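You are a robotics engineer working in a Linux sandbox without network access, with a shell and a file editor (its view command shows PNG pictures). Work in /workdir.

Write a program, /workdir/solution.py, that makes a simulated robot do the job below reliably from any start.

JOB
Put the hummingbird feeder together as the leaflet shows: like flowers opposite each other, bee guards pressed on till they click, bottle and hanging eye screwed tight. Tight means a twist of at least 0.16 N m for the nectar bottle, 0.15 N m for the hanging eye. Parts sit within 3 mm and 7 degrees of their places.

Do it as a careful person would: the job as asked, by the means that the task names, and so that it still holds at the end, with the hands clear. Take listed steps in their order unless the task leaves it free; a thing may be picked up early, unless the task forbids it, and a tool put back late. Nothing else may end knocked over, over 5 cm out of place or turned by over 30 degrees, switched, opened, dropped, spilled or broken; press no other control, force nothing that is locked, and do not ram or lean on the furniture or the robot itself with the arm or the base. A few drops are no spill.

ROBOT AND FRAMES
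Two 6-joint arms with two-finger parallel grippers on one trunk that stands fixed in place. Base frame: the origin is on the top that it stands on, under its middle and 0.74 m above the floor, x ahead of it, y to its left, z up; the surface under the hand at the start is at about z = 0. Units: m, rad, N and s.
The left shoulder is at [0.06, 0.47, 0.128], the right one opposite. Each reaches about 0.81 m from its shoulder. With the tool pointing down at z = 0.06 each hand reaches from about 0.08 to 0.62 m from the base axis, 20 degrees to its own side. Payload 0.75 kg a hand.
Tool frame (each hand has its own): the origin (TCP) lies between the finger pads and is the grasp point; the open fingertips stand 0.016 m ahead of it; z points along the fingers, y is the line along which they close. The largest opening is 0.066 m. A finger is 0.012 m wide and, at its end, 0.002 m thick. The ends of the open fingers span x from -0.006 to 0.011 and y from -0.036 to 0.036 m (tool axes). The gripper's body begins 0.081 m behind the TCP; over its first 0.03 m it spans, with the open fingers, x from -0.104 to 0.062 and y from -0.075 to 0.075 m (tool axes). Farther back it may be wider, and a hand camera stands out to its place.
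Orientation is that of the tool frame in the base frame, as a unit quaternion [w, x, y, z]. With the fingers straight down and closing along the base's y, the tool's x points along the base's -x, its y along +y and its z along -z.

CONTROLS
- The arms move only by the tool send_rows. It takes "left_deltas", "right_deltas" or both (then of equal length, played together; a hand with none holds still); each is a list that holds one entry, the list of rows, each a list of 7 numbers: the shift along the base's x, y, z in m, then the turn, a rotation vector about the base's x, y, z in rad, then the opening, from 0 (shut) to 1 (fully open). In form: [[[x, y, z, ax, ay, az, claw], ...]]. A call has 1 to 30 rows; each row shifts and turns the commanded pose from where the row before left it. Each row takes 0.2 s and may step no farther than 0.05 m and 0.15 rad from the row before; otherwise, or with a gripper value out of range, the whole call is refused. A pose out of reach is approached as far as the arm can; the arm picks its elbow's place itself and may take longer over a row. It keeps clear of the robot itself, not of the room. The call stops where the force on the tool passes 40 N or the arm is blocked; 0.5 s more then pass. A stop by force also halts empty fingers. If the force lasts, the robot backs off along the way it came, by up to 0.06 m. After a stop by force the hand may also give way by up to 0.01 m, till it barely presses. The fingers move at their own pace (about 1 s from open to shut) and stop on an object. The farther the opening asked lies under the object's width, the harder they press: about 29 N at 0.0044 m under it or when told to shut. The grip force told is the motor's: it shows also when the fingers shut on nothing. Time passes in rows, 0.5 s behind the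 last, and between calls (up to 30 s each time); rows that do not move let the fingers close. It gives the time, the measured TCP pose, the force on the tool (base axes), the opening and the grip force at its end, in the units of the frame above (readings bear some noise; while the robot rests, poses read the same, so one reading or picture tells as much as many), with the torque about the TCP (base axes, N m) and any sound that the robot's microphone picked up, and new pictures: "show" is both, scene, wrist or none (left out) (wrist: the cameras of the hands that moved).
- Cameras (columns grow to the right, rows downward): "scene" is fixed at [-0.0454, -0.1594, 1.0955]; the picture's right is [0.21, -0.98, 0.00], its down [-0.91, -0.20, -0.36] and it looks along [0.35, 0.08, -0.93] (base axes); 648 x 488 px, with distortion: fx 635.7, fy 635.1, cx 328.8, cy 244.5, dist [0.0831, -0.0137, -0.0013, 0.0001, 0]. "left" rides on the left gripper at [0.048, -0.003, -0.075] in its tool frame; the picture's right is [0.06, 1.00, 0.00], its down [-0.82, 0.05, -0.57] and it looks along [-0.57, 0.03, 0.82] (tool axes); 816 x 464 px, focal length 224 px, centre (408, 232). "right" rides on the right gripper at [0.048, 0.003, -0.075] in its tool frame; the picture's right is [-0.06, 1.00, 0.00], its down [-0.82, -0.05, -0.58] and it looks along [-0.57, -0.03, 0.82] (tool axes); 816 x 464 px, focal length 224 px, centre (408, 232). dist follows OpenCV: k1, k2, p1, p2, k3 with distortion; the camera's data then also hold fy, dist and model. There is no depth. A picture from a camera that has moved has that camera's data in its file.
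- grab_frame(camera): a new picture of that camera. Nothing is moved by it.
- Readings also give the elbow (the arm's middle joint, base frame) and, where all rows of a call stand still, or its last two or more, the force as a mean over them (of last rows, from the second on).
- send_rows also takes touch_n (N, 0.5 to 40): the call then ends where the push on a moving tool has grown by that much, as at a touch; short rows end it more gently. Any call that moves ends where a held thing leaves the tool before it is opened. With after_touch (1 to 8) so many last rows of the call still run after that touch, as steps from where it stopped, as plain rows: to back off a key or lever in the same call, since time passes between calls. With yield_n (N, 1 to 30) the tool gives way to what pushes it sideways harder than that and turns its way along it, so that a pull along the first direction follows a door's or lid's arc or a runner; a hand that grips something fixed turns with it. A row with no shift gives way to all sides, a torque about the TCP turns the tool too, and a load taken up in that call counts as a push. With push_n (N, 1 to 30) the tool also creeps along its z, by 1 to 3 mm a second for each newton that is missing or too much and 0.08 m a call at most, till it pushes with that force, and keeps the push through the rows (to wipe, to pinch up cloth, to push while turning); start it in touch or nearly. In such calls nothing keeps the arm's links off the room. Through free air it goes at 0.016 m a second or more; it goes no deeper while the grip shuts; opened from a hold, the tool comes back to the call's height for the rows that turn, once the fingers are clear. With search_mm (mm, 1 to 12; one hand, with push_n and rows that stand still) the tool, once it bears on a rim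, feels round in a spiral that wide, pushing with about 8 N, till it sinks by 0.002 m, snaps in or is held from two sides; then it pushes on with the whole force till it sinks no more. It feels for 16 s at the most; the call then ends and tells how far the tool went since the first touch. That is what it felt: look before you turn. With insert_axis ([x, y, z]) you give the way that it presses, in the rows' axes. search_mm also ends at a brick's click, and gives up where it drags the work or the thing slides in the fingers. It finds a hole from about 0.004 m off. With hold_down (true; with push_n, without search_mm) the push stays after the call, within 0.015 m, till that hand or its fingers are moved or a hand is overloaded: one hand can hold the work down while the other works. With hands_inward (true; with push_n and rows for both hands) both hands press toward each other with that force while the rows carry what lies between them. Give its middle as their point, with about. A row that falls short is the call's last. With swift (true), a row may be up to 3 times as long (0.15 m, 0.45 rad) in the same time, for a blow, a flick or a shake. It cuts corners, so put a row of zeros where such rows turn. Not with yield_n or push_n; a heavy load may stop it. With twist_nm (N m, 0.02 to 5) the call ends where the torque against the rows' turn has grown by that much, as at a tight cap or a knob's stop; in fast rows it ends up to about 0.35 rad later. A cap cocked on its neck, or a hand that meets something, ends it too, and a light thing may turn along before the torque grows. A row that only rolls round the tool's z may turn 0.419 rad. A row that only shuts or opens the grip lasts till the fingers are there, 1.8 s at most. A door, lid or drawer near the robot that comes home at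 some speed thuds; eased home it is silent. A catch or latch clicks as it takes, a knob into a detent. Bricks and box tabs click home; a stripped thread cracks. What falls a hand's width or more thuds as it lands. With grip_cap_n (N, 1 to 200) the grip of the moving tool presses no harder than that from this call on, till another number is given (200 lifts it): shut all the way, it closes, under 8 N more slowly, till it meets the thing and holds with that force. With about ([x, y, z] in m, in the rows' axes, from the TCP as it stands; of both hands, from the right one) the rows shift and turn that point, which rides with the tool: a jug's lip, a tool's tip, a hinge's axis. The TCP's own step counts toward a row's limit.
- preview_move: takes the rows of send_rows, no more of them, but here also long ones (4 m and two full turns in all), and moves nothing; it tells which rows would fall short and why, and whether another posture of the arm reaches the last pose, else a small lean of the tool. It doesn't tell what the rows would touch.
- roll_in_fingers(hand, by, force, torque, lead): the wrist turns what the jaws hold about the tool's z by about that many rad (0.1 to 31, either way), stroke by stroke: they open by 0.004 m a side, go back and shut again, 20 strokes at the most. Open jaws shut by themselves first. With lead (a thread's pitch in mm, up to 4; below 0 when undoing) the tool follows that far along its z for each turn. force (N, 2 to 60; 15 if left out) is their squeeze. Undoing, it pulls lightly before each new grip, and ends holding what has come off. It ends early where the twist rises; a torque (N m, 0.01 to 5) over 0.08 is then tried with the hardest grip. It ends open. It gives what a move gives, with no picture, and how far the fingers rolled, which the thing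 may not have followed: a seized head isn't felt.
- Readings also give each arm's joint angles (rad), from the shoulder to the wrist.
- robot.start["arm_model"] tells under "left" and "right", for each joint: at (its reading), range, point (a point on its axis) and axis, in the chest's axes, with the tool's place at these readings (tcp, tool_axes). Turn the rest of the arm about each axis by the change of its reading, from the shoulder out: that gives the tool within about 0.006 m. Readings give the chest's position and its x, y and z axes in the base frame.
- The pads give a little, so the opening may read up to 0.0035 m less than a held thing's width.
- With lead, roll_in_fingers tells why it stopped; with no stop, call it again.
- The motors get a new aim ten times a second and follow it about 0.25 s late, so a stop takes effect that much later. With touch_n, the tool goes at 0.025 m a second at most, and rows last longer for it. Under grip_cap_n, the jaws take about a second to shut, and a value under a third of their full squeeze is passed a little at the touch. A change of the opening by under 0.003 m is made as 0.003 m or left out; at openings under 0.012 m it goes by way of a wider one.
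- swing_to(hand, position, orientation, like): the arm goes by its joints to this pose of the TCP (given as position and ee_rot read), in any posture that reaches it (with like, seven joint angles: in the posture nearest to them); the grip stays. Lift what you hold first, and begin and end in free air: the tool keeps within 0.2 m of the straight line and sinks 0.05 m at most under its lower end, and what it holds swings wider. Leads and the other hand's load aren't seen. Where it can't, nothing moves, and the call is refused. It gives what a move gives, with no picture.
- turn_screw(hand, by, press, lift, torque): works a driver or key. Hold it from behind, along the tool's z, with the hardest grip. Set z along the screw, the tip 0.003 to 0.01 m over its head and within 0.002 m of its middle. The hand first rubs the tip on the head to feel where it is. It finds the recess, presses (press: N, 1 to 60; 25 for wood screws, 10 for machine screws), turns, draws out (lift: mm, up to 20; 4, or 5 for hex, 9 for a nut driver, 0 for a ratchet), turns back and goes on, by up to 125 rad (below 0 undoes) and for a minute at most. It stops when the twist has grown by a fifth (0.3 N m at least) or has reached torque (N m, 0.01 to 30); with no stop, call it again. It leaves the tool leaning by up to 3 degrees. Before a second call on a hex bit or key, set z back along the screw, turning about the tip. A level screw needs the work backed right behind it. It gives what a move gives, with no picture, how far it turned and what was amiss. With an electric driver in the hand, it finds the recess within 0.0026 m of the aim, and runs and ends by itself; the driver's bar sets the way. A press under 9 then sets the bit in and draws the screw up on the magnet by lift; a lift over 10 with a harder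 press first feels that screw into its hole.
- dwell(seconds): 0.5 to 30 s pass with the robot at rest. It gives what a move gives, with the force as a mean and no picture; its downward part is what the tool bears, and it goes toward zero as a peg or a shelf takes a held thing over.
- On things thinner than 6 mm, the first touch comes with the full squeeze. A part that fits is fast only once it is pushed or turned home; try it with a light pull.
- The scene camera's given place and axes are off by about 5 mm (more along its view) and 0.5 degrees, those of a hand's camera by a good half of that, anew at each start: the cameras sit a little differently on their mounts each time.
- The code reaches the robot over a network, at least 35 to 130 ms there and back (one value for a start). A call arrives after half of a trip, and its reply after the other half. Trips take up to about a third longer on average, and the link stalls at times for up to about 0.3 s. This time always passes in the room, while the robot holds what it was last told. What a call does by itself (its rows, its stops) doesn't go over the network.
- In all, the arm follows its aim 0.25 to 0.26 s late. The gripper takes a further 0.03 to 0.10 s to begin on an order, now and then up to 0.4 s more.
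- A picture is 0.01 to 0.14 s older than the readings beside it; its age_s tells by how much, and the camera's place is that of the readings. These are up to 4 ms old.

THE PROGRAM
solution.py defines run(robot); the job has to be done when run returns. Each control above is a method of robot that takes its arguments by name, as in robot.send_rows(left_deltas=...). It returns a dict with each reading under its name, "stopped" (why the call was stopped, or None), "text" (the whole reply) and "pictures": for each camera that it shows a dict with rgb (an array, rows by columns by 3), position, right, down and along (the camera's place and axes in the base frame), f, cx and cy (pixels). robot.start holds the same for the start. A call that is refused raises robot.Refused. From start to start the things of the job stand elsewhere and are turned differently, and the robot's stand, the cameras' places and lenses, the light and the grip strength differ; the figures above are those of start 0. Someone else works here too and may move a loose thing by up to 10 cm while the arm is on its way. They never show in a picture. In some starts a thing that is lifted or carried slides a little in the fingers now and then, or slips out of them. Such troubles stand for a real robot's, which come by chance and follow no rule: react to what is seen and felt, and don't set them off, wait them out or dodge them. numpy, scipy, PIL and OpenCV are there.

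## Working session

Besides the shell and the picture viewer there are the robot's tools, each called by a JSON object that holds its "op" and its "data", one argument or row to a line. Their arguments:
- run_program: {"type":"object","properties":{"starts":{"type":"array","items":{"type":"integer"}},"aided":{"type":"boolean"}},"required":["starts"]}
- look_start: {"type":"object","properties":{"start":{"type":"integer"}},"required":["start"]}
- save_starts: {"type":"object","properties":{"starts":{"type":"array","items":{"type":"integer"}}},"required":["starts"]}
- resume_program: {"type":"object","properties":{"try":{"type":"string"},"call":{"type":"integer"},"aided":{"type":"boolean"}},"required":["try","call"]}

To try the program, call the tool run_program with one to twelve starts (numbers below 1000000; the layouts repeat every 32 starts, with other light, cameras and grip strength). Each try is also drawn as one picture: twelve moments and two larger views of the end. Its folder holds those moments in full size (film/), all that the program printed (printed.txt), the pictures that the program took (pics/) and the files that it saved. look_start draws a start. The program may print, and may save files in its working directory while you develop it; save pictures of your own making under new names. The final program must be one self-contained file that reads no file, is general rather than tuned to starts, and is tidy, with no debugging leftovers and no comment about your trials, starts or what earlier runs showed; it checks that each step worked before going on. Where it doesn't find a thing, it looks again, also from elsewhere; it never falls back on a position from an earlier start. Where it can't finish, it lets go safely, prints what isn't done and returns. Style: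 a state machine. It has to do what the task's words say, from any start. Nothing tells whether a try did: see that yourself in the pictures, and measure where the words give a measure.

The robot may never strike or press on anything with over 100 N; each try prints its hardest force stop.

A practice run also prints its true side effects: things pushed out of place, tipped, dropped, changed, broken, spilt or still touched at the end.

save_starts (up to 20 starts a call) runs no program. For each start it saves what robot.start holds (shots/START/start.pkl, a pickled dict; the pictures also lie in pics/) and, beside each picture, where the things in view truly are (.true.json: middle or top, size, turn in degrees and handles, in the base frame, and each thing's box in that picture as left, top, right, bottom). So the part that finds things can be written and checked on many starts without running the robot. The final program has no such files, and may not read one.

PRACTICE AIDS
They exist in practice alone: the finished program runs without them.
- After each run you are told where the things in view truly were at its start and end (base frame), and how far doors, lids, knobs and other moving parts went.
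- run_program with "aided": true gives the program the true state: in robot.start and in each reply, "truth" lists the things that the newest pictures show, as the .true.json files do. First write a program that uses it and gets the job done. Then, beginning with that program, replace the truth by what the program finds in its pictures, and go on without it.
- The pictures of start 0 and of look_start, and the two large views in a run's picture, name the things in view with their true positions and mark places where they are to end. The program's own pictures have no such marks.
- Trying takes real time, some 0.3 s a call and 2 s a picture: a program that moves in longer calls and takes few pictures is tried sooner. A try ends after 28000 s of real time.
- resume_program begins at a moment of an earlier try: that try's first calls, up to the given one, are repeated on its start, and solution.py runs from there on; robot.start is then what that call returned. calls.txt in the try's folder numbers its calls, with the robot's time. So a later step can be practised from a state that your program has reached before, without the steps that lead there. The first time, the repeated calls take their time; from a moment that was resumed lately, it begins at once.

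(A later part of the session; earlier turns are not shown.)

{"op": "run_program", "data": {
  "starts": [238,239,240,241,242,243,244,245,246,247,248,249],
  "aided": false
}}

```text
start 238: the program ran to its end; ended at 1049 s after 662 calls; force stops 1, the hardest at 40 N; side effects: none; picture: runs/036_start238/film.png
truly, at the start (base frame, m): feeder base middle [0.331, 0.065, 0.028], turned -3.0 degrees; perch ring middle [0.329, 0.309, 0.006], turned -22.0 degrees; white flower middle [0.17, 0.038, 0.006], turned -27.0 degrees; pink flower middle [0.123, -0.262, 0.006], turned 129.0 degrees; white flower middle [0.229, -0.072, 0.006], turned 1.0 degrees; pink flower middle [0.243, -0.192, 0.006], turned 26.0 degrees; ant moat middle [0.513, -0.302, 0.009], turned 101.0 degrees; bee guard middle [0.434, -0.302, 0.007], turned -172.0 degrees; bee guard middle [0.158, -0.162, 0.007], turned -145.0 degrees; bee guard middle [0.111, -0.203, 0.007], turned -115.0 degrees; bee guard middle [0.571, -0.349, 0.007], turned -86.0 degrees; nectar bottle middle [0.383, -0.469, 0.029], turned 76.0 degrees; hanging eye middle [0.452, -0.045, 0.008], turned 159.0 degrees; bottle holder middle [0.435, -0.19, 0.009], turned -90.0 degrees; leaflet middle [0.619, 0.0, 0.133], turned -90.0 degrees
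truly, at the end (base frame, m): feeder base middle [0.281, -0.246, 0.028], turned -53.0 degrees; perch ring middle [0.282, -0.246, 0.018], turned 128.0 degrees; white flower middle [0.23, -0.24, 0.04], turned -19.0 degrees; pink flower middle [0.288, -0.193, 0.04], turned 139.0 degrees; white flower middle [0.333, -0.254, 0.04], turned -95.0 degrees; pink flower middle [0.273, -0.299, 0.04], turned 173.0 degrees; ant moat middle [0.281, -0.247, 0.165], turned -19.0 degrees; bee guard middle [0.274, -0.299, 0.054], turned 95.0 degrees; bee guard middle [0.288, -0.194, 0.054], turned -61.0 degrees; bee guard middle [0.333, -0.253, 0.054], turned 160.0 degrees; bee guard middle [0.228, -0.239, 0.054], turned -88.0 degrees; nectar bottle middle [0.281, -0.246, 0.105], turned -44.0 degrees; hanging eye middle [0.281, -0.246, 0.19], turned 150.0 degrees; bottle holder middle [0.435, -0.19, 0.009], turned -90.0 degrees
MOAT: the fingers do not hold the ant moat rightly
The feeder is put together.

start 239: the program ran to its end; ended at 996 s after 658 calls; force stops 0; side effects: none; picture: runs/036_start239/film.png
truly, at the start (base frame, m): feeder base middle [0.299, 0.103, 0.028], turned 7.0 degrees; perch ring middle [0.303, 0.342, 0.006], turned -75.0 degrees; white flower middle [0.296, -0.023, 0.006], turned -50.0 degrees; pink flower middle [0.068, -0.09, 0.006], turned -163.0 degrees; white flower middle [0.318, -0.295, 0.006], turned 169.0 degrees; pink flower middle [0.208, -0.165, 0.006], turned 135.0 degrees; ant moat middle [0.458, -0.022, 0.009], turned 178.0 degrees; bee guard middle [0.241, -0.086, 0.007], turned 99.0 degrees; bee guard middle [0.238, -0.023, 0.007], turned -129.0 degrees; bee guard middle [0.321, -0.214, 0.007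], turned 165.0 degrees; bee guard middle [0.151, -0.25, 0.007], turned -30.0 degrees; nectar bottle middle [0.318, -0.422, 0.029], turned -12.0 degrees; hanging eye middle [0.473, 0.083, 0.008], turned 114.0 degrees; bottle holder middle [0.435, -0.14, 0.009], turned -90.0 degrees; leaflet middle [0.625, 0.064, 0.133], turned -93.0 degrees
truly, at the end (base frame, m): feeder base middle [0.464, -0.314, 0.028], turned -38.0 degrees; perch ring middle [0.465, -0.315, 0.018], turned -39.0 degrees; white flower middle [0.47, -0.368, 0.04], turned -66.0 degrees; pink flower middle [0.412, -0.319, 0.04], turned 76.0 degrees; white flower middle [0.457, -0.261, 0.04], turned 151.0 degrees; pink flower middle [0.517, -0.308, 0.04], turned -13.0 degrees; ant moat middle [0.464, -0.315, 0.165], turned 49.0 degrees; bee guard middle [0.47, -0.367, 0.054], turned 20.0 degrees; bee guard middle [0.412, -0.32, 0.054], turned 75.0 degrees; bee guard middle [0.517, -0.308, 0.054], turned 176.0 degrees; bee guard middle [0.458, -0.261, 0.054], turned -13.0 degrees; nectar bottle middle [0.464, -0.314, 0.105], turned -69.0 degrees; hanging eye middle [0.464, -0.314, 0.19], turned 145.0 degrees; bottle holder middle [0.435, -0.14, 0.009], turned -90.0 degrees
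The feeder is put together.

start 240: the program ran to its end; ended at 1062 s after 683 calls; force stops 2, the hardest at 40 N; side effects: none; picture: runs/036_start240/film.png
truly, at the start (base frame, m): feeder base middle [0.25, 0.001, 0.028], turned -1.0 degrees; perch ring middle [0.285, 0.314, 0.006], turned -14.0 degrees; white flower middle [0.216, -0.473, 0.006], turned -79.0 degrees; pink flower middle [0.129, -0.312, 0.006], turned -60.0 degrees; white flower middle [0.364, 0.018, 0.006], turned -83.0 degrees; pink flower middle [0.382, -0.397, 0.006], turned 8.0 degrees; ant moat middle [0.326, -0.165, 0.009], turned 60.0 degrees; bee guard middle [0.106, -0.214, 0.007], turned -42.0 degrees; bee guard middle [0.171, -0.141, 0.007], turned -148.0 degrees; bee guard middle [0.18, -0.335, 0.007], turned -16.0 degrees; bee guard middle [0.505, -0.111, 0.007], turned -115.0 degrees; nectar bottle middle [0.34, -0.236, 0.031], turned -165.0 degrees; hanging eye middle [0.445, 0.014, 0.008], turned -18.0 degrees; bottle holder middle [0.423, -0.198, 0.009], turned -90.0 degrees
truly, at the end (base frame, m): feeder base middle [0.223, -0.066, 0.028], turned -28.0 degrees; perch ring middle [0.223, -0.066, 0.018], turned 119.0 degrees; white flower middle [0.209, -0.016, 0.04], turned 17.0 degrees; pink flower middle [0.274, -0.052, 0.04], turned -117.0 degrees; white flower middle [0.239, -0.117, 0.04], turned 20.0 degrees; pink flower middle [0.173, -0.08, 0.04], turned 79.0 degrees; ant moat middle [0.223, -0.065, 0.165], turned 161.0 degrees; bee guard middle [0.239, -0.117, 0.054], turned 168.0 degrees; bee guard middle [0.274, -0.051, 0.054], turned -133.0 degrees; bee guard middle [0.208, -0.016, 0.054], turned 42.0 degrees; bee guard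 middle [0.173, -0.082, 0.054], turned -130.0 degrees; nectar bottle middle [0.223, -0.066, 0.105], turned -12.0 degrees; hanging eye middle [0.223, -0.066, 0.19], turned -2.0 degrees; bottle holder middle [0.423, -0.198, 0.009], turned -90.0 degrees
RING: the perch ring is not where it was
The feeder is put together.

start 241: the program ran to its end; ended at 911 s after 588 calls; force stops 0; side effects: none; picture: runs/036_start241/film.png
truly, at the start (base frame, m): feeder base middle [0.175, 0.037, 0.028], turned 147.0 degrees; perch ring middle [0.281, 0.362, 0.006], turned 34.0 degrees; white flower middle [0.217, -0.107, 0.006], turned -178.0 degrees; pink flower middle [0.325, -0.007, 0.006], turned 159.0 degrees; white flower middle [0.336, -0.114, 0.006], turned 108.0 degrees; pink flower middle [0.347, -0.257, 0.006], turned 49.0 degrees; ant moat middle [0.132, -0.167, 0.009], turned 155.0 degrees; bee guard middle [0.262, -0.422, 0.007], turned -1.0 degrees; bee guard middle [0.282, -0.188, 0.007], turned 8.0 degrees; bee guard middle [0.313, -0.415, 0.007], turned 47.0 degrees; bee guard middle [0.383, -0.108, 0.007], turned -171.0 degrees; nectar bottle middle [0.468, -0.341, 0.029], turned -67.0 degrees; hanging eye middle [0.406, 0.022, 0.008], turned -4.0 degrees; leaflet middle [0.608, 0.039, 0.133], turned -87.0 degrees; bottle holder middle [0.435, -0.19, 0.009], turned -90.0 degrees
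truly, at the end (base frame, m): feeder base middle [0.172, -0.062, 0.028], turned 131.0 degrees; perch ring middle [0.172, -0.063, 0.018], turned -139.0 degrees; white flower middle [0.226, -0.065, 0.04], turned 49.0 degrees; pink flower middle [0.168, -0.115, 0.04], turned 155.0 degrees; white flower middle [0.119, -0.058, 0.04], turned 128.0 degrees; pink flower middle [0.177, -0.009, 0.04], turned -3.0 degrees; ant moat middle [0.173, -0.062, 0.165], turned 92.0 degrees; bee guard middle [0.119, -0.058, 0.054], turned 161.0 degrees; bee guard middle [0.176, -0.009, 0.054], turned 88.0 degrees; bee guard middle [0.225, -0.066, 0.054], turned 33.0 degrees; bee guard middle [0.168, -0.115, 0.054], turned 110.0 degrees; nectar bottle middle [0.172, -0.062, 0.105], turned 5.0 degrees; hanging eye middle [0.172, -0.062, 0.19], turned 16.0 degrees; bottle holder middle [0.435, -0.19, 0.009], turned -90.0 degrees
The feeder is put together.

start 242: the program ran to its end; ended at 1387 s after 730 calls; force stops 0; side effects: none; picture: runs/036_start242/film.png
truly, at the start (base frame, m): feeder base middle [0.292, 0.022, 0.028], turned -178.0 degrees; perch ring middle [0.244, 0.341, 0.006], turned -97.0 degrees; white flower middle [0.365, 0.147, 0.006], turned 80.0 degrees; pink flower middle [0.083, -0.127, 0.006], turned 89.0 degrees; white flower middle [0.285, -0.269, 0.006], turned 172.0 degrees; pink flower middle [0.438, -0.021, 0.006], turned 34.0 degrees; ant moat middle [0.46, -0.238, 0.009], turned -86.0 degrees; bee guard middle [0.1, 0.028, 0.007], turned -116.0 degrees; bee guard middle [0.34, -0.224, 0.007], turned -158.0 degrees; bee guard middle [0.249, -0.107, 0.007], turned -136.0 degrees; bee guard middle [0.362, -0.393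, 0.007], turned -96.0 degrees; nectar bottle middle [0.11, -0.166, 0.029], turned 147.0 degrees; hanging eye middle [0.173, -0.103, 0.008], turned -1.0 degrees; bottle holder middle [0.385, -0.14, 0.009], turned -90.0 degrees; leaflet middle [0.583, 0.034, 0.133], turned -90.0 degrees
truly, at the end (base frame, m): feeder base middle [0.385, -0.301, 0.028], turned 93.0 degrees; perch ring middle [0.385, -0.299, 0.018], turned -42.0 degrees; white flower middle [0.346, -0.265, 0.04], turned -27.0 degrees; pink flower middle [0.35, -0.339, 0.04], turned 4.0 degrees; white flower middle [0.425, -0.335, 0.04], turned 13.0 degrees; pink flower middle [0.42, -0.262, 0.04], turned -132.0 degrees; ant moat middle [0.384, -0.3, 0.165], turned -48.0 degrees; bee guard middle [0.346, -0.265, 0.054], turned 70.0 degrees; bee guard middle [0.35, -0.34, 0.054], turned 68.0 degrees; bee guard middle [0.421, -0.261, 0.054], turned -86.0 degrees; bee guard middle [0.424, -0.336, 0.054], turned -142.0 degrees; nectar bottle middle [0.385, -0.301, 0.105], turned -137.0 degrees; hanging eye middle [0.385, -0.301, 0.19], turned -114.0 degrees; bottle holder middle [0.385, -0.14, 0.009], turned -90.0 degrees
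FLOWERS: the white flower is not where it was
EYE: no loose hanging eye is to be seen
The feeder is put together.

start 243: the program ran to its end; ended at 1005 s after 587 calls; force stops 0; side effects: none; picture: runs/036_start243/film.png
truly, at the start (base frame, m): feeder base middle [0.18, -0.024, 0.028], turned 80.0 degrees; perch ring middle [0.283, 0.261, 0.006], turned -101.0 degrees; white flower middle [0.493, -0.349, 0.006], turned -10.0 degrees; pink flower middle [0.336, -0.02, 0.006], turned -6.0 degrees; white flower middle [0.286, -0.378, 0.006], turned -38.0 degrees; pink flower middle [0.372, -0.075, 0.006], turned 1.0 degrees; ant moat middle [0.387, 0.06, 0.009], turned 116.0 degrees; bee guard middle [0.174, -0.196, 0.007], turned -5.0 degrees; bee guard middle [0.457, -0.02, 0.007], turned 75.0 degrees; bee guard middle [0.212, -0.166, 0.007], turned 15.0 degrees; bee guard middle [0.495, -0.136, 0.007], turned -92.0 degrees; nectar bottle middle [0.34, -0.23, 0.029], turned -69.0 degrees; hanging eye middle [0.454, -0.085, 0.008], turned -104.0 degrees; bottle holder middle [0.435, -0.19, 0.009], turned -90.0 degrees; leaflet middle [0.621, -0.028, 0.133], turned -91.0 degrees
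truly, at the end (base frame, m): feeder base middle [0.187, -0.024, 0.028], turned 72.0 degrees; perch ring middle [0.187, -0.023, 0.018], turned 72.0 degrees; white flower middle [0.21, -0.071, 0.04], turned -153.0 degrees; pink flower middle [0.232, 0.001, 0.04], turned -167.0 degrees; white flower middle [0.163, 0.024, 0.04], turned 53.0 degrees; pink flower middle [0.14, -0.047, 0.04], turned 42.0 degrees; ant moat middle [0.186, -0.023, 0.165], turned -42.0 degrees; bee guard middle [0.234, 0.001, 0.054], turned 30.0 degrees; bee guard middle [0.14, -0.048, 0.054], turned 25.0 degrees; bee guard middle [0.162, 0.023, 0.054], turned 133.0 degrees; bee guard middle [0.211, -0.071, 0.054], turned 58.0 degrees; nectar bottle middle [0.187, -0.024, 0.105], turned 23.0 degrees; hanging eye middle [0.187, -0.024, 0.19], turned 20.0 degrees; bottle holder middle [0.435, -0.19, 0.009], turned -90.0 degrees
The feeder is put together.

start 244: the program ran to its end; ended at 901 s after 541 calls; force stops 0; side effects: none; picture: runs/036_start244/film.png
truly, at the start (base frame, m): feeder base middle [0.233, 0.064, 0.028], turned -157.0 degrees; perch ring middle [0.294, 0.333, 0.006], turned -99.0 degrees; white flower middle [0.402, 0.048, 0.006], turned 180.0 degrees; pink flower middle [0.293, -0.245, 0.006], turned -6.0 degrees; white flower middle [0.185, -0.086, 0.006], turned -45.0 degrees; pink flower middle [0.374, -0.266, 0.006], turned -179.0 degrees; ant moat middle [0.581, -0.286, 0.009], turned 122.0 degrees; bee guard middle [0.246, -0.305, 0.007], turned -169.0 degrees; bee guard middle [0.305, -0.307, 0.007], turned -167.0 degrees; bee guard middle [0.079, -0.174, 0.007], turned 72.0 degrees; bee guard middle [0.166, -0.289, 0.007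], turned -31.0 degrees; nectar bottle middle [0.314, -0.21, 0.029], turned -124.0 degrees; hanging eye middle [0.399, 0.126, 0.008], turned 23.0 degrees; bottle holder middle [0.435, -0.14, 0.009], turned -90.0 degrees; leaflet middle [0.606, -0.004, 0.133], turned -86.0 degrees
truly, at the end (base frame, m): feeder base middle [0.459, -0.413, 0.028], turned -163.0 degrees; perch ring middle [0.459, -0.414, 0.018], turned 107.0 degrees; white flower middle [0.483, -0.366, 0.04], turned -168.0 degrees; pink flower middle [0.505, -0.438, 0.04], turned -115.0 degrees; white flower middle [0.435, -0.459, 0.04], turned 82.0 degrees; pink flower middle [0.412, -0.389, 0.04], turned -154.0 degrees; ant moat middle [0.458, -0.412, 0.165], turned 83.0 degrees; bee guard middle [0.435, -0.46, 0.054], turned 25.0 degrees; bee guard middle [0.412, -0.388, 0.054], turned -18.0 degrees; bee guard middle [0.506, -0.438, 0.054], turned 46.0 degrees; bee guard middle [0.484, -0.366, 0.054], turned -26.0 degrees; nectar bottle middle [0.459, -0.413, 0.105], turned 114.0 degrees; hanging eye middle [0.459, -0.413, 0.19], turned 159.0 degrees; bottle holder middle [0.435, -0.14, 0.009], turned -90.0 degrees
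The feeder is put together.

start 245: the program ran to its end; ended at 2304 s after 1204 calls; force stops 7, the hardest at 41 N; side effects: none; picture: runs/036_start245/film.png
truly, at the start (base frame, m): feeder base middle [0.32, -0.05, 0.028], turned -90.0 degrees; perch ring middle [0.297, 0.197, 0.006], turned 72.0 degrees; white flower middle [0.382, -0.493, 0.006], turned 73.0 degrees; pink flower middle [0.447, 0.031, 0.006], turned -9.0 degrees; white flower middle [0.553, -0.373, 0.006], turned -91.0 degrees; pink flower middle [0.366, -0.383, 0.006], turned -41.0 degrees; ant moat middle [0.221, -0.313, 0.009], turned 175.0 degrees; bee guard middle [0.139, -0.121, 0.007], turned -156.0 degrees; bee guard middle [0.186, -0.142, 0.007], turned 176.0 degrees; bee guard middle [0.506, -0.352, 0.007], turned 162.0 degrees; bee guard middle [0.428, -0.358, 0.007], turned 30.0 degrees; nectar bottle middle [0.332, -0.326, 0.029], turned -112.0 degrees; hanging eye middle [0.327, -0.163, 0.008], turned 8.0 degrees; bottle holder middle [0.435, -0.24, 0.009], turned -90.0 degrees; leaflet middle [0.6, -0.056, 0.133], turned -93.0 degrees
truly, at the end (base frame, m): feeder base middle [0.488, -0.406, 0.028], turned -89.0 degrees; perch ring middle [0.488, -0.406, 0.018], turned 46.0 degrees; white flower middle [0.524, -0.367, 0.04], turned 28.0 degrees; pink flower middle [0.449, -0.37, 0.04], turned -132.0 degrees; white flower middle [0.45, -0.443, 0.04], turned 168.0 degrees; pink flower middle [0.526, -0.442, 0.04], turned 3.0 degrees; ant moat middle [0.354, -0.364, 0.009], turned 174.0 degrees; bee guard middle [0.242, -0.048, 0.008], turned 58.0 degrees; bee guard middle [0.524, -0.367, 0.054], turned -139.0 degrees; bee guard middle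 [0.451, -0.444, 0.054], turned -152.0 degrees; bee guard middle [0.526, -0.442, 0.054], turned 14.0 degrees; nectar bottle middle [0.116, -0.12, 0.029], turned -112.0 degrees; hanging eye middle [0.148, -0.226, 0.024], turned 57.0 degrees; bottle holder middle [0.435, -0.24, 0.009], turned -90.0 degrees
FLOWERS: the hanging eye is not where it was
FLOWERS: the right arm was stopped: stopped in row 4 (right hand): the held thing left the tool; the commanded pose is now the measured one
GUARDS: the bee guard does not sit on its place
GUARDS: a bee guard has not clicked
GUARDS: the base is not where it was
GUARDS: the bee guard has to be put on anew
GUARDS: the base is not where it was
GUARDS: the bee guard does not sit on its place
GUARDS: a bee guard has not clicked
GUARDS: no loose bee guard is to be seen
GUARDS: no loose bee guard is to be seen
GUARDS: no loose bee guard is to be seen
Not done: bottle, ant moat, bee guard, hanging eye.

start 246: the program ran to its end; ended at 942 s after 583 calls; force stops 0; side effects: none; picture: runs/036_start246/film.png
truly, at the start (base frame, m): feeder base middle [0.315, 0.018, 0.028], turned -89.0 degrees; perch ring middle [0.285, 0.28, 0.006], turned 141.0 degrees; white flower middle [0.449, -0.316, 0.006], turned 173.0 degrees; pink flower middle [0.455, 0.002, 0.006], turned 162.0 degrees; white flower middle [0.269, -0.324, 0.006], turned -121.0 degrees; pink flower middle [0.176, -0.202, 0.006], turned 161.0 degrees; ant moat middle [0.407, -0.452, 0.009], turned -117.0 degrees; bee guard middle [0.139, -0.1, 0.007], turned 51.0 degrees; bee guard middle [0.477, -0.075, 0.007], turned -146.0 degrees; bee guard middle [0.374, -0.37, 0.007], turned 28.0 degrees; bee guard middle [0.188, -0.304,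 0.007], turned 161.0 degrees; nectar bottle middle [0.349, -0.189, 0.029], turned 112.0 degrees; hanging eye middle [0.192, 0.1, 0.008], turned -86.0 degrees; bottle holder middle [0.435, -0.19, 0.009], turned -90.0 degrees; leaflet middle [0.625, 0.031, 0.133], turned -88.0 degrees
truly, at the end (base frame, m): feeder base middle [0.187, -0.049, 0.028], turned -94.0 degrees; perch ring middle [0.187, -0.049, 0.018], turned -94.0 degrees; white flower middle [0.148, -0.085, 0.04], turned -104.0 degrees; pink flower middle [0.222, -0.089, 0.04], turned -145.0 degrees; white flower middle [0.226, -0.014, 0.04], turned -117.0 degrees; pink flower middle [0.151, -0.01, 0.04], turned -173.0 degrees; ant moat middle [0.188, -0.049, 0.165], turned 74.0 degrees; bee guard middle [0.222, -0.089, 0.054], turned 12.0 degrees; bee guard middle [0.148, -0.084, 0.054], turned -131.0 degrees; bee guard middle [0.152, -0.009, 0.054], turned 164.0 degrees; bee guard middle [0.227, -0.014, 0.054], turned 145.0 degrees; nectar bottle middle [0.187, -0.049, 0.105], turned 24.0 degrees; hanging eye middle [0.187, -0.049, 0.19], turned -161.0 degrees; bottle holder middle [0.435, -0.19, 0.009], turned -90.0 degrees
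The feeder is put together.

start 247: the program ran to its end; ended at 1114 s after 703 calls; force stops 0; side effects: none; picture: runs/036_start247/film.png
truly, at the start (base frame, m): feeder base middle [0.221, 0.075, 0.028], turned -9.0 degrees; perch ring middle [0.332, 0.349, 0.006], turned 91.0 degrees; white flower middle [0.228, -0.192, 0.006], turned 156.0 degrees; pink flower middle [0.353, -0.146, 0.006], turned 38.0 degrees; white flower middle [0.439, 0.004, 0.006], turned 151.0 degrees; pink flower middle [0.401, 0.188, 0.006], turned 102.0 degrees; ant moat middle [0.343, -0.304, 0.009], turned -127.0 degrees; bee guard middle [0.179, -0.31, 0.007], turned 127.0 degrees; bee guard middle [0.289, -0.145, 0.007], turned -156.0 degrees; bee guard middle [0.175, -0.118, 0.007], turned -31.0 degrees; bee guard middle [0.302, -0.04, 0.007], turned -97.0 degrees; nectar bottle middle [0.375, -0.415, 0.029], turned 18.0 degrees; hanging eye middle [0.359, -0.011, 0.008], turned -82.0 degrees; bottle holder middle [0.435, -0.14, 0.009], turned -90.0 degrees; leaflet middle [0.616, -0.065, 0.133], turned -96.0 degrees
truly, at the end (base frame, m): feeder base middle [0.175, -0.068, 0.028], turned -122.0 degrees; perch ring middle [0.175, -0.069, 0.018], turned 17.0 degrees; white flower middle [0.189, -0.12, 0.04], turned -23.0 degrees; pink flower middle [0.226, -0.057, 0.04], turned -105.0 degrees; white flower middle [0.163, -0.016, 0.04], turned 55.0 degrees; pink flower middle [0.124, -0.08, 0.04], turned 72.0 degrees; ant moat middle [0.175, -0.069, 0.165], turned 68.0 degrees; bee guard middle [0.163, -0.017, 0.054], turned -178.0 degrees; bee guard middle [0.227, -0.056, 0.054], turned -140.0 degrees; bee guard middle [0.187, -0.12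, 0.054], turned -101.0 degrees; bee guard middle [0.124, -0.081, 0.054], turned 131.0 degrees; nectar bottle middle [0.175, -0.068, 0.105], turned -72.0 degrees; hanging eye middle [0.175, -0.068, 0.19], turned -83.0 degrees; bottle holder middle [0.435, -0.14, 0.009], turned -90.0 degrees
The feeder is put together.

start 248: the program ran to its end; ended at 1077 s after 624 calls; force stops 1, the hardest at 40 N; side effects: none; picture: runs/036_start248/film.png
truly, at the start (base frame, m): feeder base middle [0.213, 0.041, 0.028], turned -138.0 degrees; perch ring middle [0.313, 0.42, 0.006], turned -120.0 degrees; white flower middle [0.328, -0.219, 0.006], turned -48.0 degrees; pink flower middle [0.373, 0.156, 0.006], turned -95.0 degrees; white flower middle [0.197, -0.176, 0.006], turned -100.0 degrees; pink flower middle [0.154, -0.292, 0.006], turned 49.0 degrees; ant moat middle [0.586, -0.295, 0.009], turned -125.0 degrees; bee guard middle [0.111, -0.225, 0.007], turned -155.0 degrees; bee guard middle [0.26, -0.216, 0.007], turned 32.0 degrees; bee guard middle [0.389, -0.209, 0.007], turned -142.0 degrees; bee guard middle [0.314, -0.299, 0.007], turned 179.0 degrees; nectar bottle middle [0.433, -0.032, 0.029], turned 22.0 degrees; hanging eye middle [0.441, 0.115, 0.008], turned 68.0 degrees; bottle holder middle [0.435, -0.14, 0.009], turned -90.0 degrees; leaflet middle [0.625, 0.058, 0.133], turned -89.0 degrees
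truly, at the end (base frame, m): feeder base middle [0.177, -0.065, 0.028], turned -152.0 degrees; perch ring middle [0.178, -0.066, 0.018], turned 73.0 degrees; white flower middle [0.227, -0.081, 0.04], turned -179.0 degrees; pink flower middle [0.163, -0.117, 0.04], turned -26.0 degrees; white flower middle [0.126, -0.05, 0.04], turned 166.0 degrees; pink flower middle [0.193, -0.014, 0.04], turned 58.0 degrees; ant moat middle [0.178, -0.066, 0.165], turned -68.0 degrees; bee guard middle [0.228, -0.081, 0.054], turned 116.0 degrees; bee guard middle [0.126, -0.05, 0.054], turned -158.0 degrees; bee guard middle [0.162, -0.116, 0.054], turned 142.0 degrees; bee guard middle [0.192, -0.015, 0.054], turned -110.0 degrees; nectar bottle middle [0.177, -0.065, 0.105], turned 3.0 degrees; hanging eye middle [0.177, -0.065, 0.19], turned 15.0 degrees; bottle holder middle [0.435, -0.14, 0.009], turned -90.0 degrees
The feeder is put together.

start 249: the program ran to its end; ended at 975 s after 626 calls; force stops 0; side effects: none; picture: runs/036_start249/film.png
truly, at the start (base frame, m): feeder base middle [0.173, -0.162, 0.028], turned -177.0 degrees; perch ring middle [0.349, 0.341, 0.006], turned -131.0 degrees; white flower middle [0.184, -0.017, 0.006], turned 73.0 degrees; pink flower middle [0.394, 0.11, 0.006], turned 42.0 degrees; white flower middle [0.288, -0.299, 0.006], turned 35.0 degrees; pink flower middle [0.394, -0.086, 0.006], turned 67.0 degrees; ant moat middle [0.14, -0.342, 0.009], turned -34.0 degrees; bee guard middle [0.396, -0.277, 0.007], turned -72.0 degrees; bee guard middle [0.272, -0.429, 0.007], turned 89.0 degrees; bee guard middle [0.243, -0.023, 0.007], turned -178.0 degrees; bee guard middle [0.344, -0.165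, 0.007], turned -147.0 degrees; nectar bottle middle [0.468, -0.348, 0.029], turned -102.0 degrees; hanging eye middle [0.355, 0.016, 0.008], turned 48.0 degrees; leaflet middle [0.622, -0.03, 0.133], turned -93.0 degrees; bottle holder middle [0.435, -0.19, 0.009], turned -90.0 degrees
truly, at the end (base frame, m): feeder base middle [0.142, -0.129, 0.028], turned 147.0 degrees; perch ring middle [0.142, -0.129, 0.018], turned 103.0 degrees; white flower middle [0.09, -0.141, 0.04], turned 161.0 degrees; pink flower middle [0.131, -0.077, 0.04], turned 115.0 degrees; white flower middle [0.194, -0.119, 0.04], turned -72.0 degrees; pink flower middle [0.154, -0.181, 0.04], turned 40.0 degrees; ant moat middle [0.143, -0.129, 0.165], turned -64.0 degrees; bee guard middle [0.194, -0.118, 0.054], turned -55.0 degrees; bee guard middle [0.153, -0.181, 0.054], turned -6.0 degrees; bee guard middle [0.13, -0.078, 0.054], turned -103.0 degrees; bee guard middle [0.09, -0.141, 0.054], turned 23.0 degrees; nectar bottle middle [0.142, -0.129, 0.105], turned -3.0 degrees; hanging eye middle [0.142, -0.129, 0.19], turned -10.0 degrees; bottle holder middle [0.435, -0.19, 0.009], turned -90.0 degrees
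FLOWERS: the base is not where it was
The feeder is put together.
```

```bash
cd /workdir; md5sum solution.py tmp/final_034.py; ls runs/036_start245 | head; sed -n '1,3p' runs/036_start245/calls.txt | cut -c1-300; grep -n -i "stop\|heard" runs/036_start245/calls.txt | cut -c1-200 | head -40
```

```text
b383b22f025519686f5d32ed5e0e8253  solution.py
b383b22f025519686f5d32ed5e0e8253  tmp/final_034.py
calls.txt
film
film.png
pics
printed.txt
solution.py
1 0.8 s swing_to
2 2.6 s send_rows
3 3.5 s swing_to
```

View /workdir/runs/036_start245/film.png

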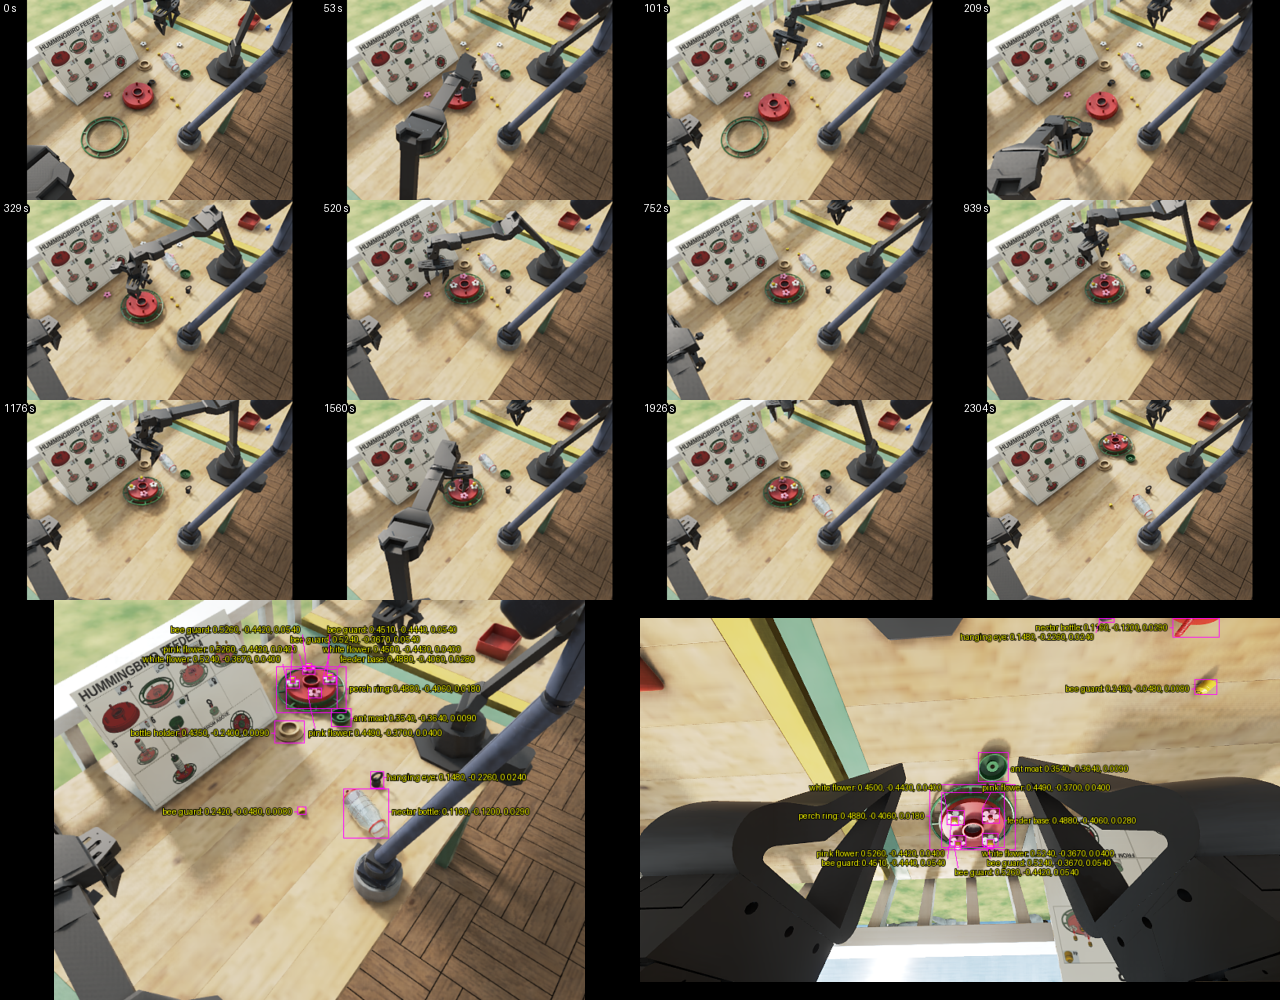

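```bash
cd /workdir && md5sum solution.py tmp/final_034.py && cat runs/036_start245/printed.txt | cut -c1-220 | head -80 && sed -n 205,300p runs/036_start245/calls.txt | cut -c1-200
```

```text
b383b22f025519686f5d32ed5e0e8253  solution.py
b383b22f025519686f5d32ed5e0e8253  tmp/final_034.py
FLOWERS: the hanging eye is not where it was
FLOWERS: the right arm was stopped: stopped in row 4 (right hand): the held thing left the tool; the commanded pose is now the measured one
GUARDS: the bee guard does not sit on its place
GUARDS: a bee guard has not clicked
GUARDS: the base is not where it was
GUARDS: the bee guard has to be put on anew
GUARDS: the base is not where it was
GUARDS: the bee guard does not sit on its place
GUARDS: a bee guard has not clicked
GUARDS: no loose bee guard is to be seen
GUARDS: no loose bee guard is to be seen
GUARDS: no loose bee guard is to be seen
Not done: bottle, ant moat, bee guard, hanging eye.
205 363.3 s grab_frame
206 366.1 s send_rows
207 366.2 s grab_frame
208 370.9 s send_rows
209 372.7 s send_rows
210 372.8 s grab_frame
211 375.1 s send_rows
212 375.2 s grab_frame
213 377.3 s send_rows
214 377.4 s grab_frame
215 379.5 s send_rows
216 379.6 s grab_frame
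217 381.4 s send_rows
218 381.6 s grab_frame
219 384.6 s send_rows
220 384.8 s grab_frame
221 399.3 s send_rows
222 399.5 s grab_frame
223 400.5 s send_rows
224 400.7 s grab_frame
225 403.0 s send_rows
226 404.6 s send_rows
227 406.4 s send_rows
228 407.8 s send_rows
229 407.9 s grab_frame
230 409.5 s send_rows
231 409.6 s grab_frame
232 411.5 s send_rows
233 412.5 s send_rows
234 413.6 s send_rows
235 415.0 s send_rows
236 415.1 s grab_frame
237 420.3 s send_rows
238 420.5 s grab_frame
239 421.6 s send_rows
240 421.7 s grab_frame
241 424.1 s send_rows
242 425.9 s send_rows
243 427.6 s send_rows
244 429.0 s send_rows
245 429.1 s grab_frame
246 431.9 s send_rows
247 432.1 s grab_frame
248 434.4 s send_rows
249 436.7 s send_rows
250 439.1 s send_rows
251 441.4 s send_rows
252 443.6 s send_rows
253 444.6 s send_rows
254 444.8 s grab_frame
255 446.2 s send_rows
256 447.3 s send_rows
257 448.7 s send_rows
258 448.9 s grab_frame
259 454.8 s send_rows
260 454.9 s grab_frame
261 456.1 s send_rows
262 456.2 s grab_frame
263 458.6 s send_rows
264 460.2 s send_rows
265 461.7 s send_rows
266 463.1 s send_rows
267 463.2 s grab_frame
268 466.9 s send_rows
269 467.0 s grab_frame
270 469.4 s send_rows
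271 472.0 s send_rows
272 474.0 s send_rows
273 474.1 s grab_frame
274 475.8 s send_rows
275 476.9 s send_rows
276 478.3 s send_rows
277 478.4 s grab_frame
278 484.0 s send_rows
279 484.1 s grab_frame
280 485.2 s send_rows
281 485.3 s grab_frame
282 487.7 s send_rows
283 489.3 s send_rows
284 490.8 s send_rows
285 492.2 s send_rows
286 492.4 s grab_frame
287 499.3 s send_rows
288 501.3 s send_rows
289 501.5 s grab_frame
290 503.9 s send_rows
291 506.1 s send_rows
292 508.4 s send_rows
293 508.5 s grab_frame
294 510.4 s send_rows
295 511.9 s send_rows
296 513.4 s send_rows
297 513.5 s grab_frame
298 520.4 s send_rows
299 522.6 s send_rows
300 522.7 s grab_frame
```

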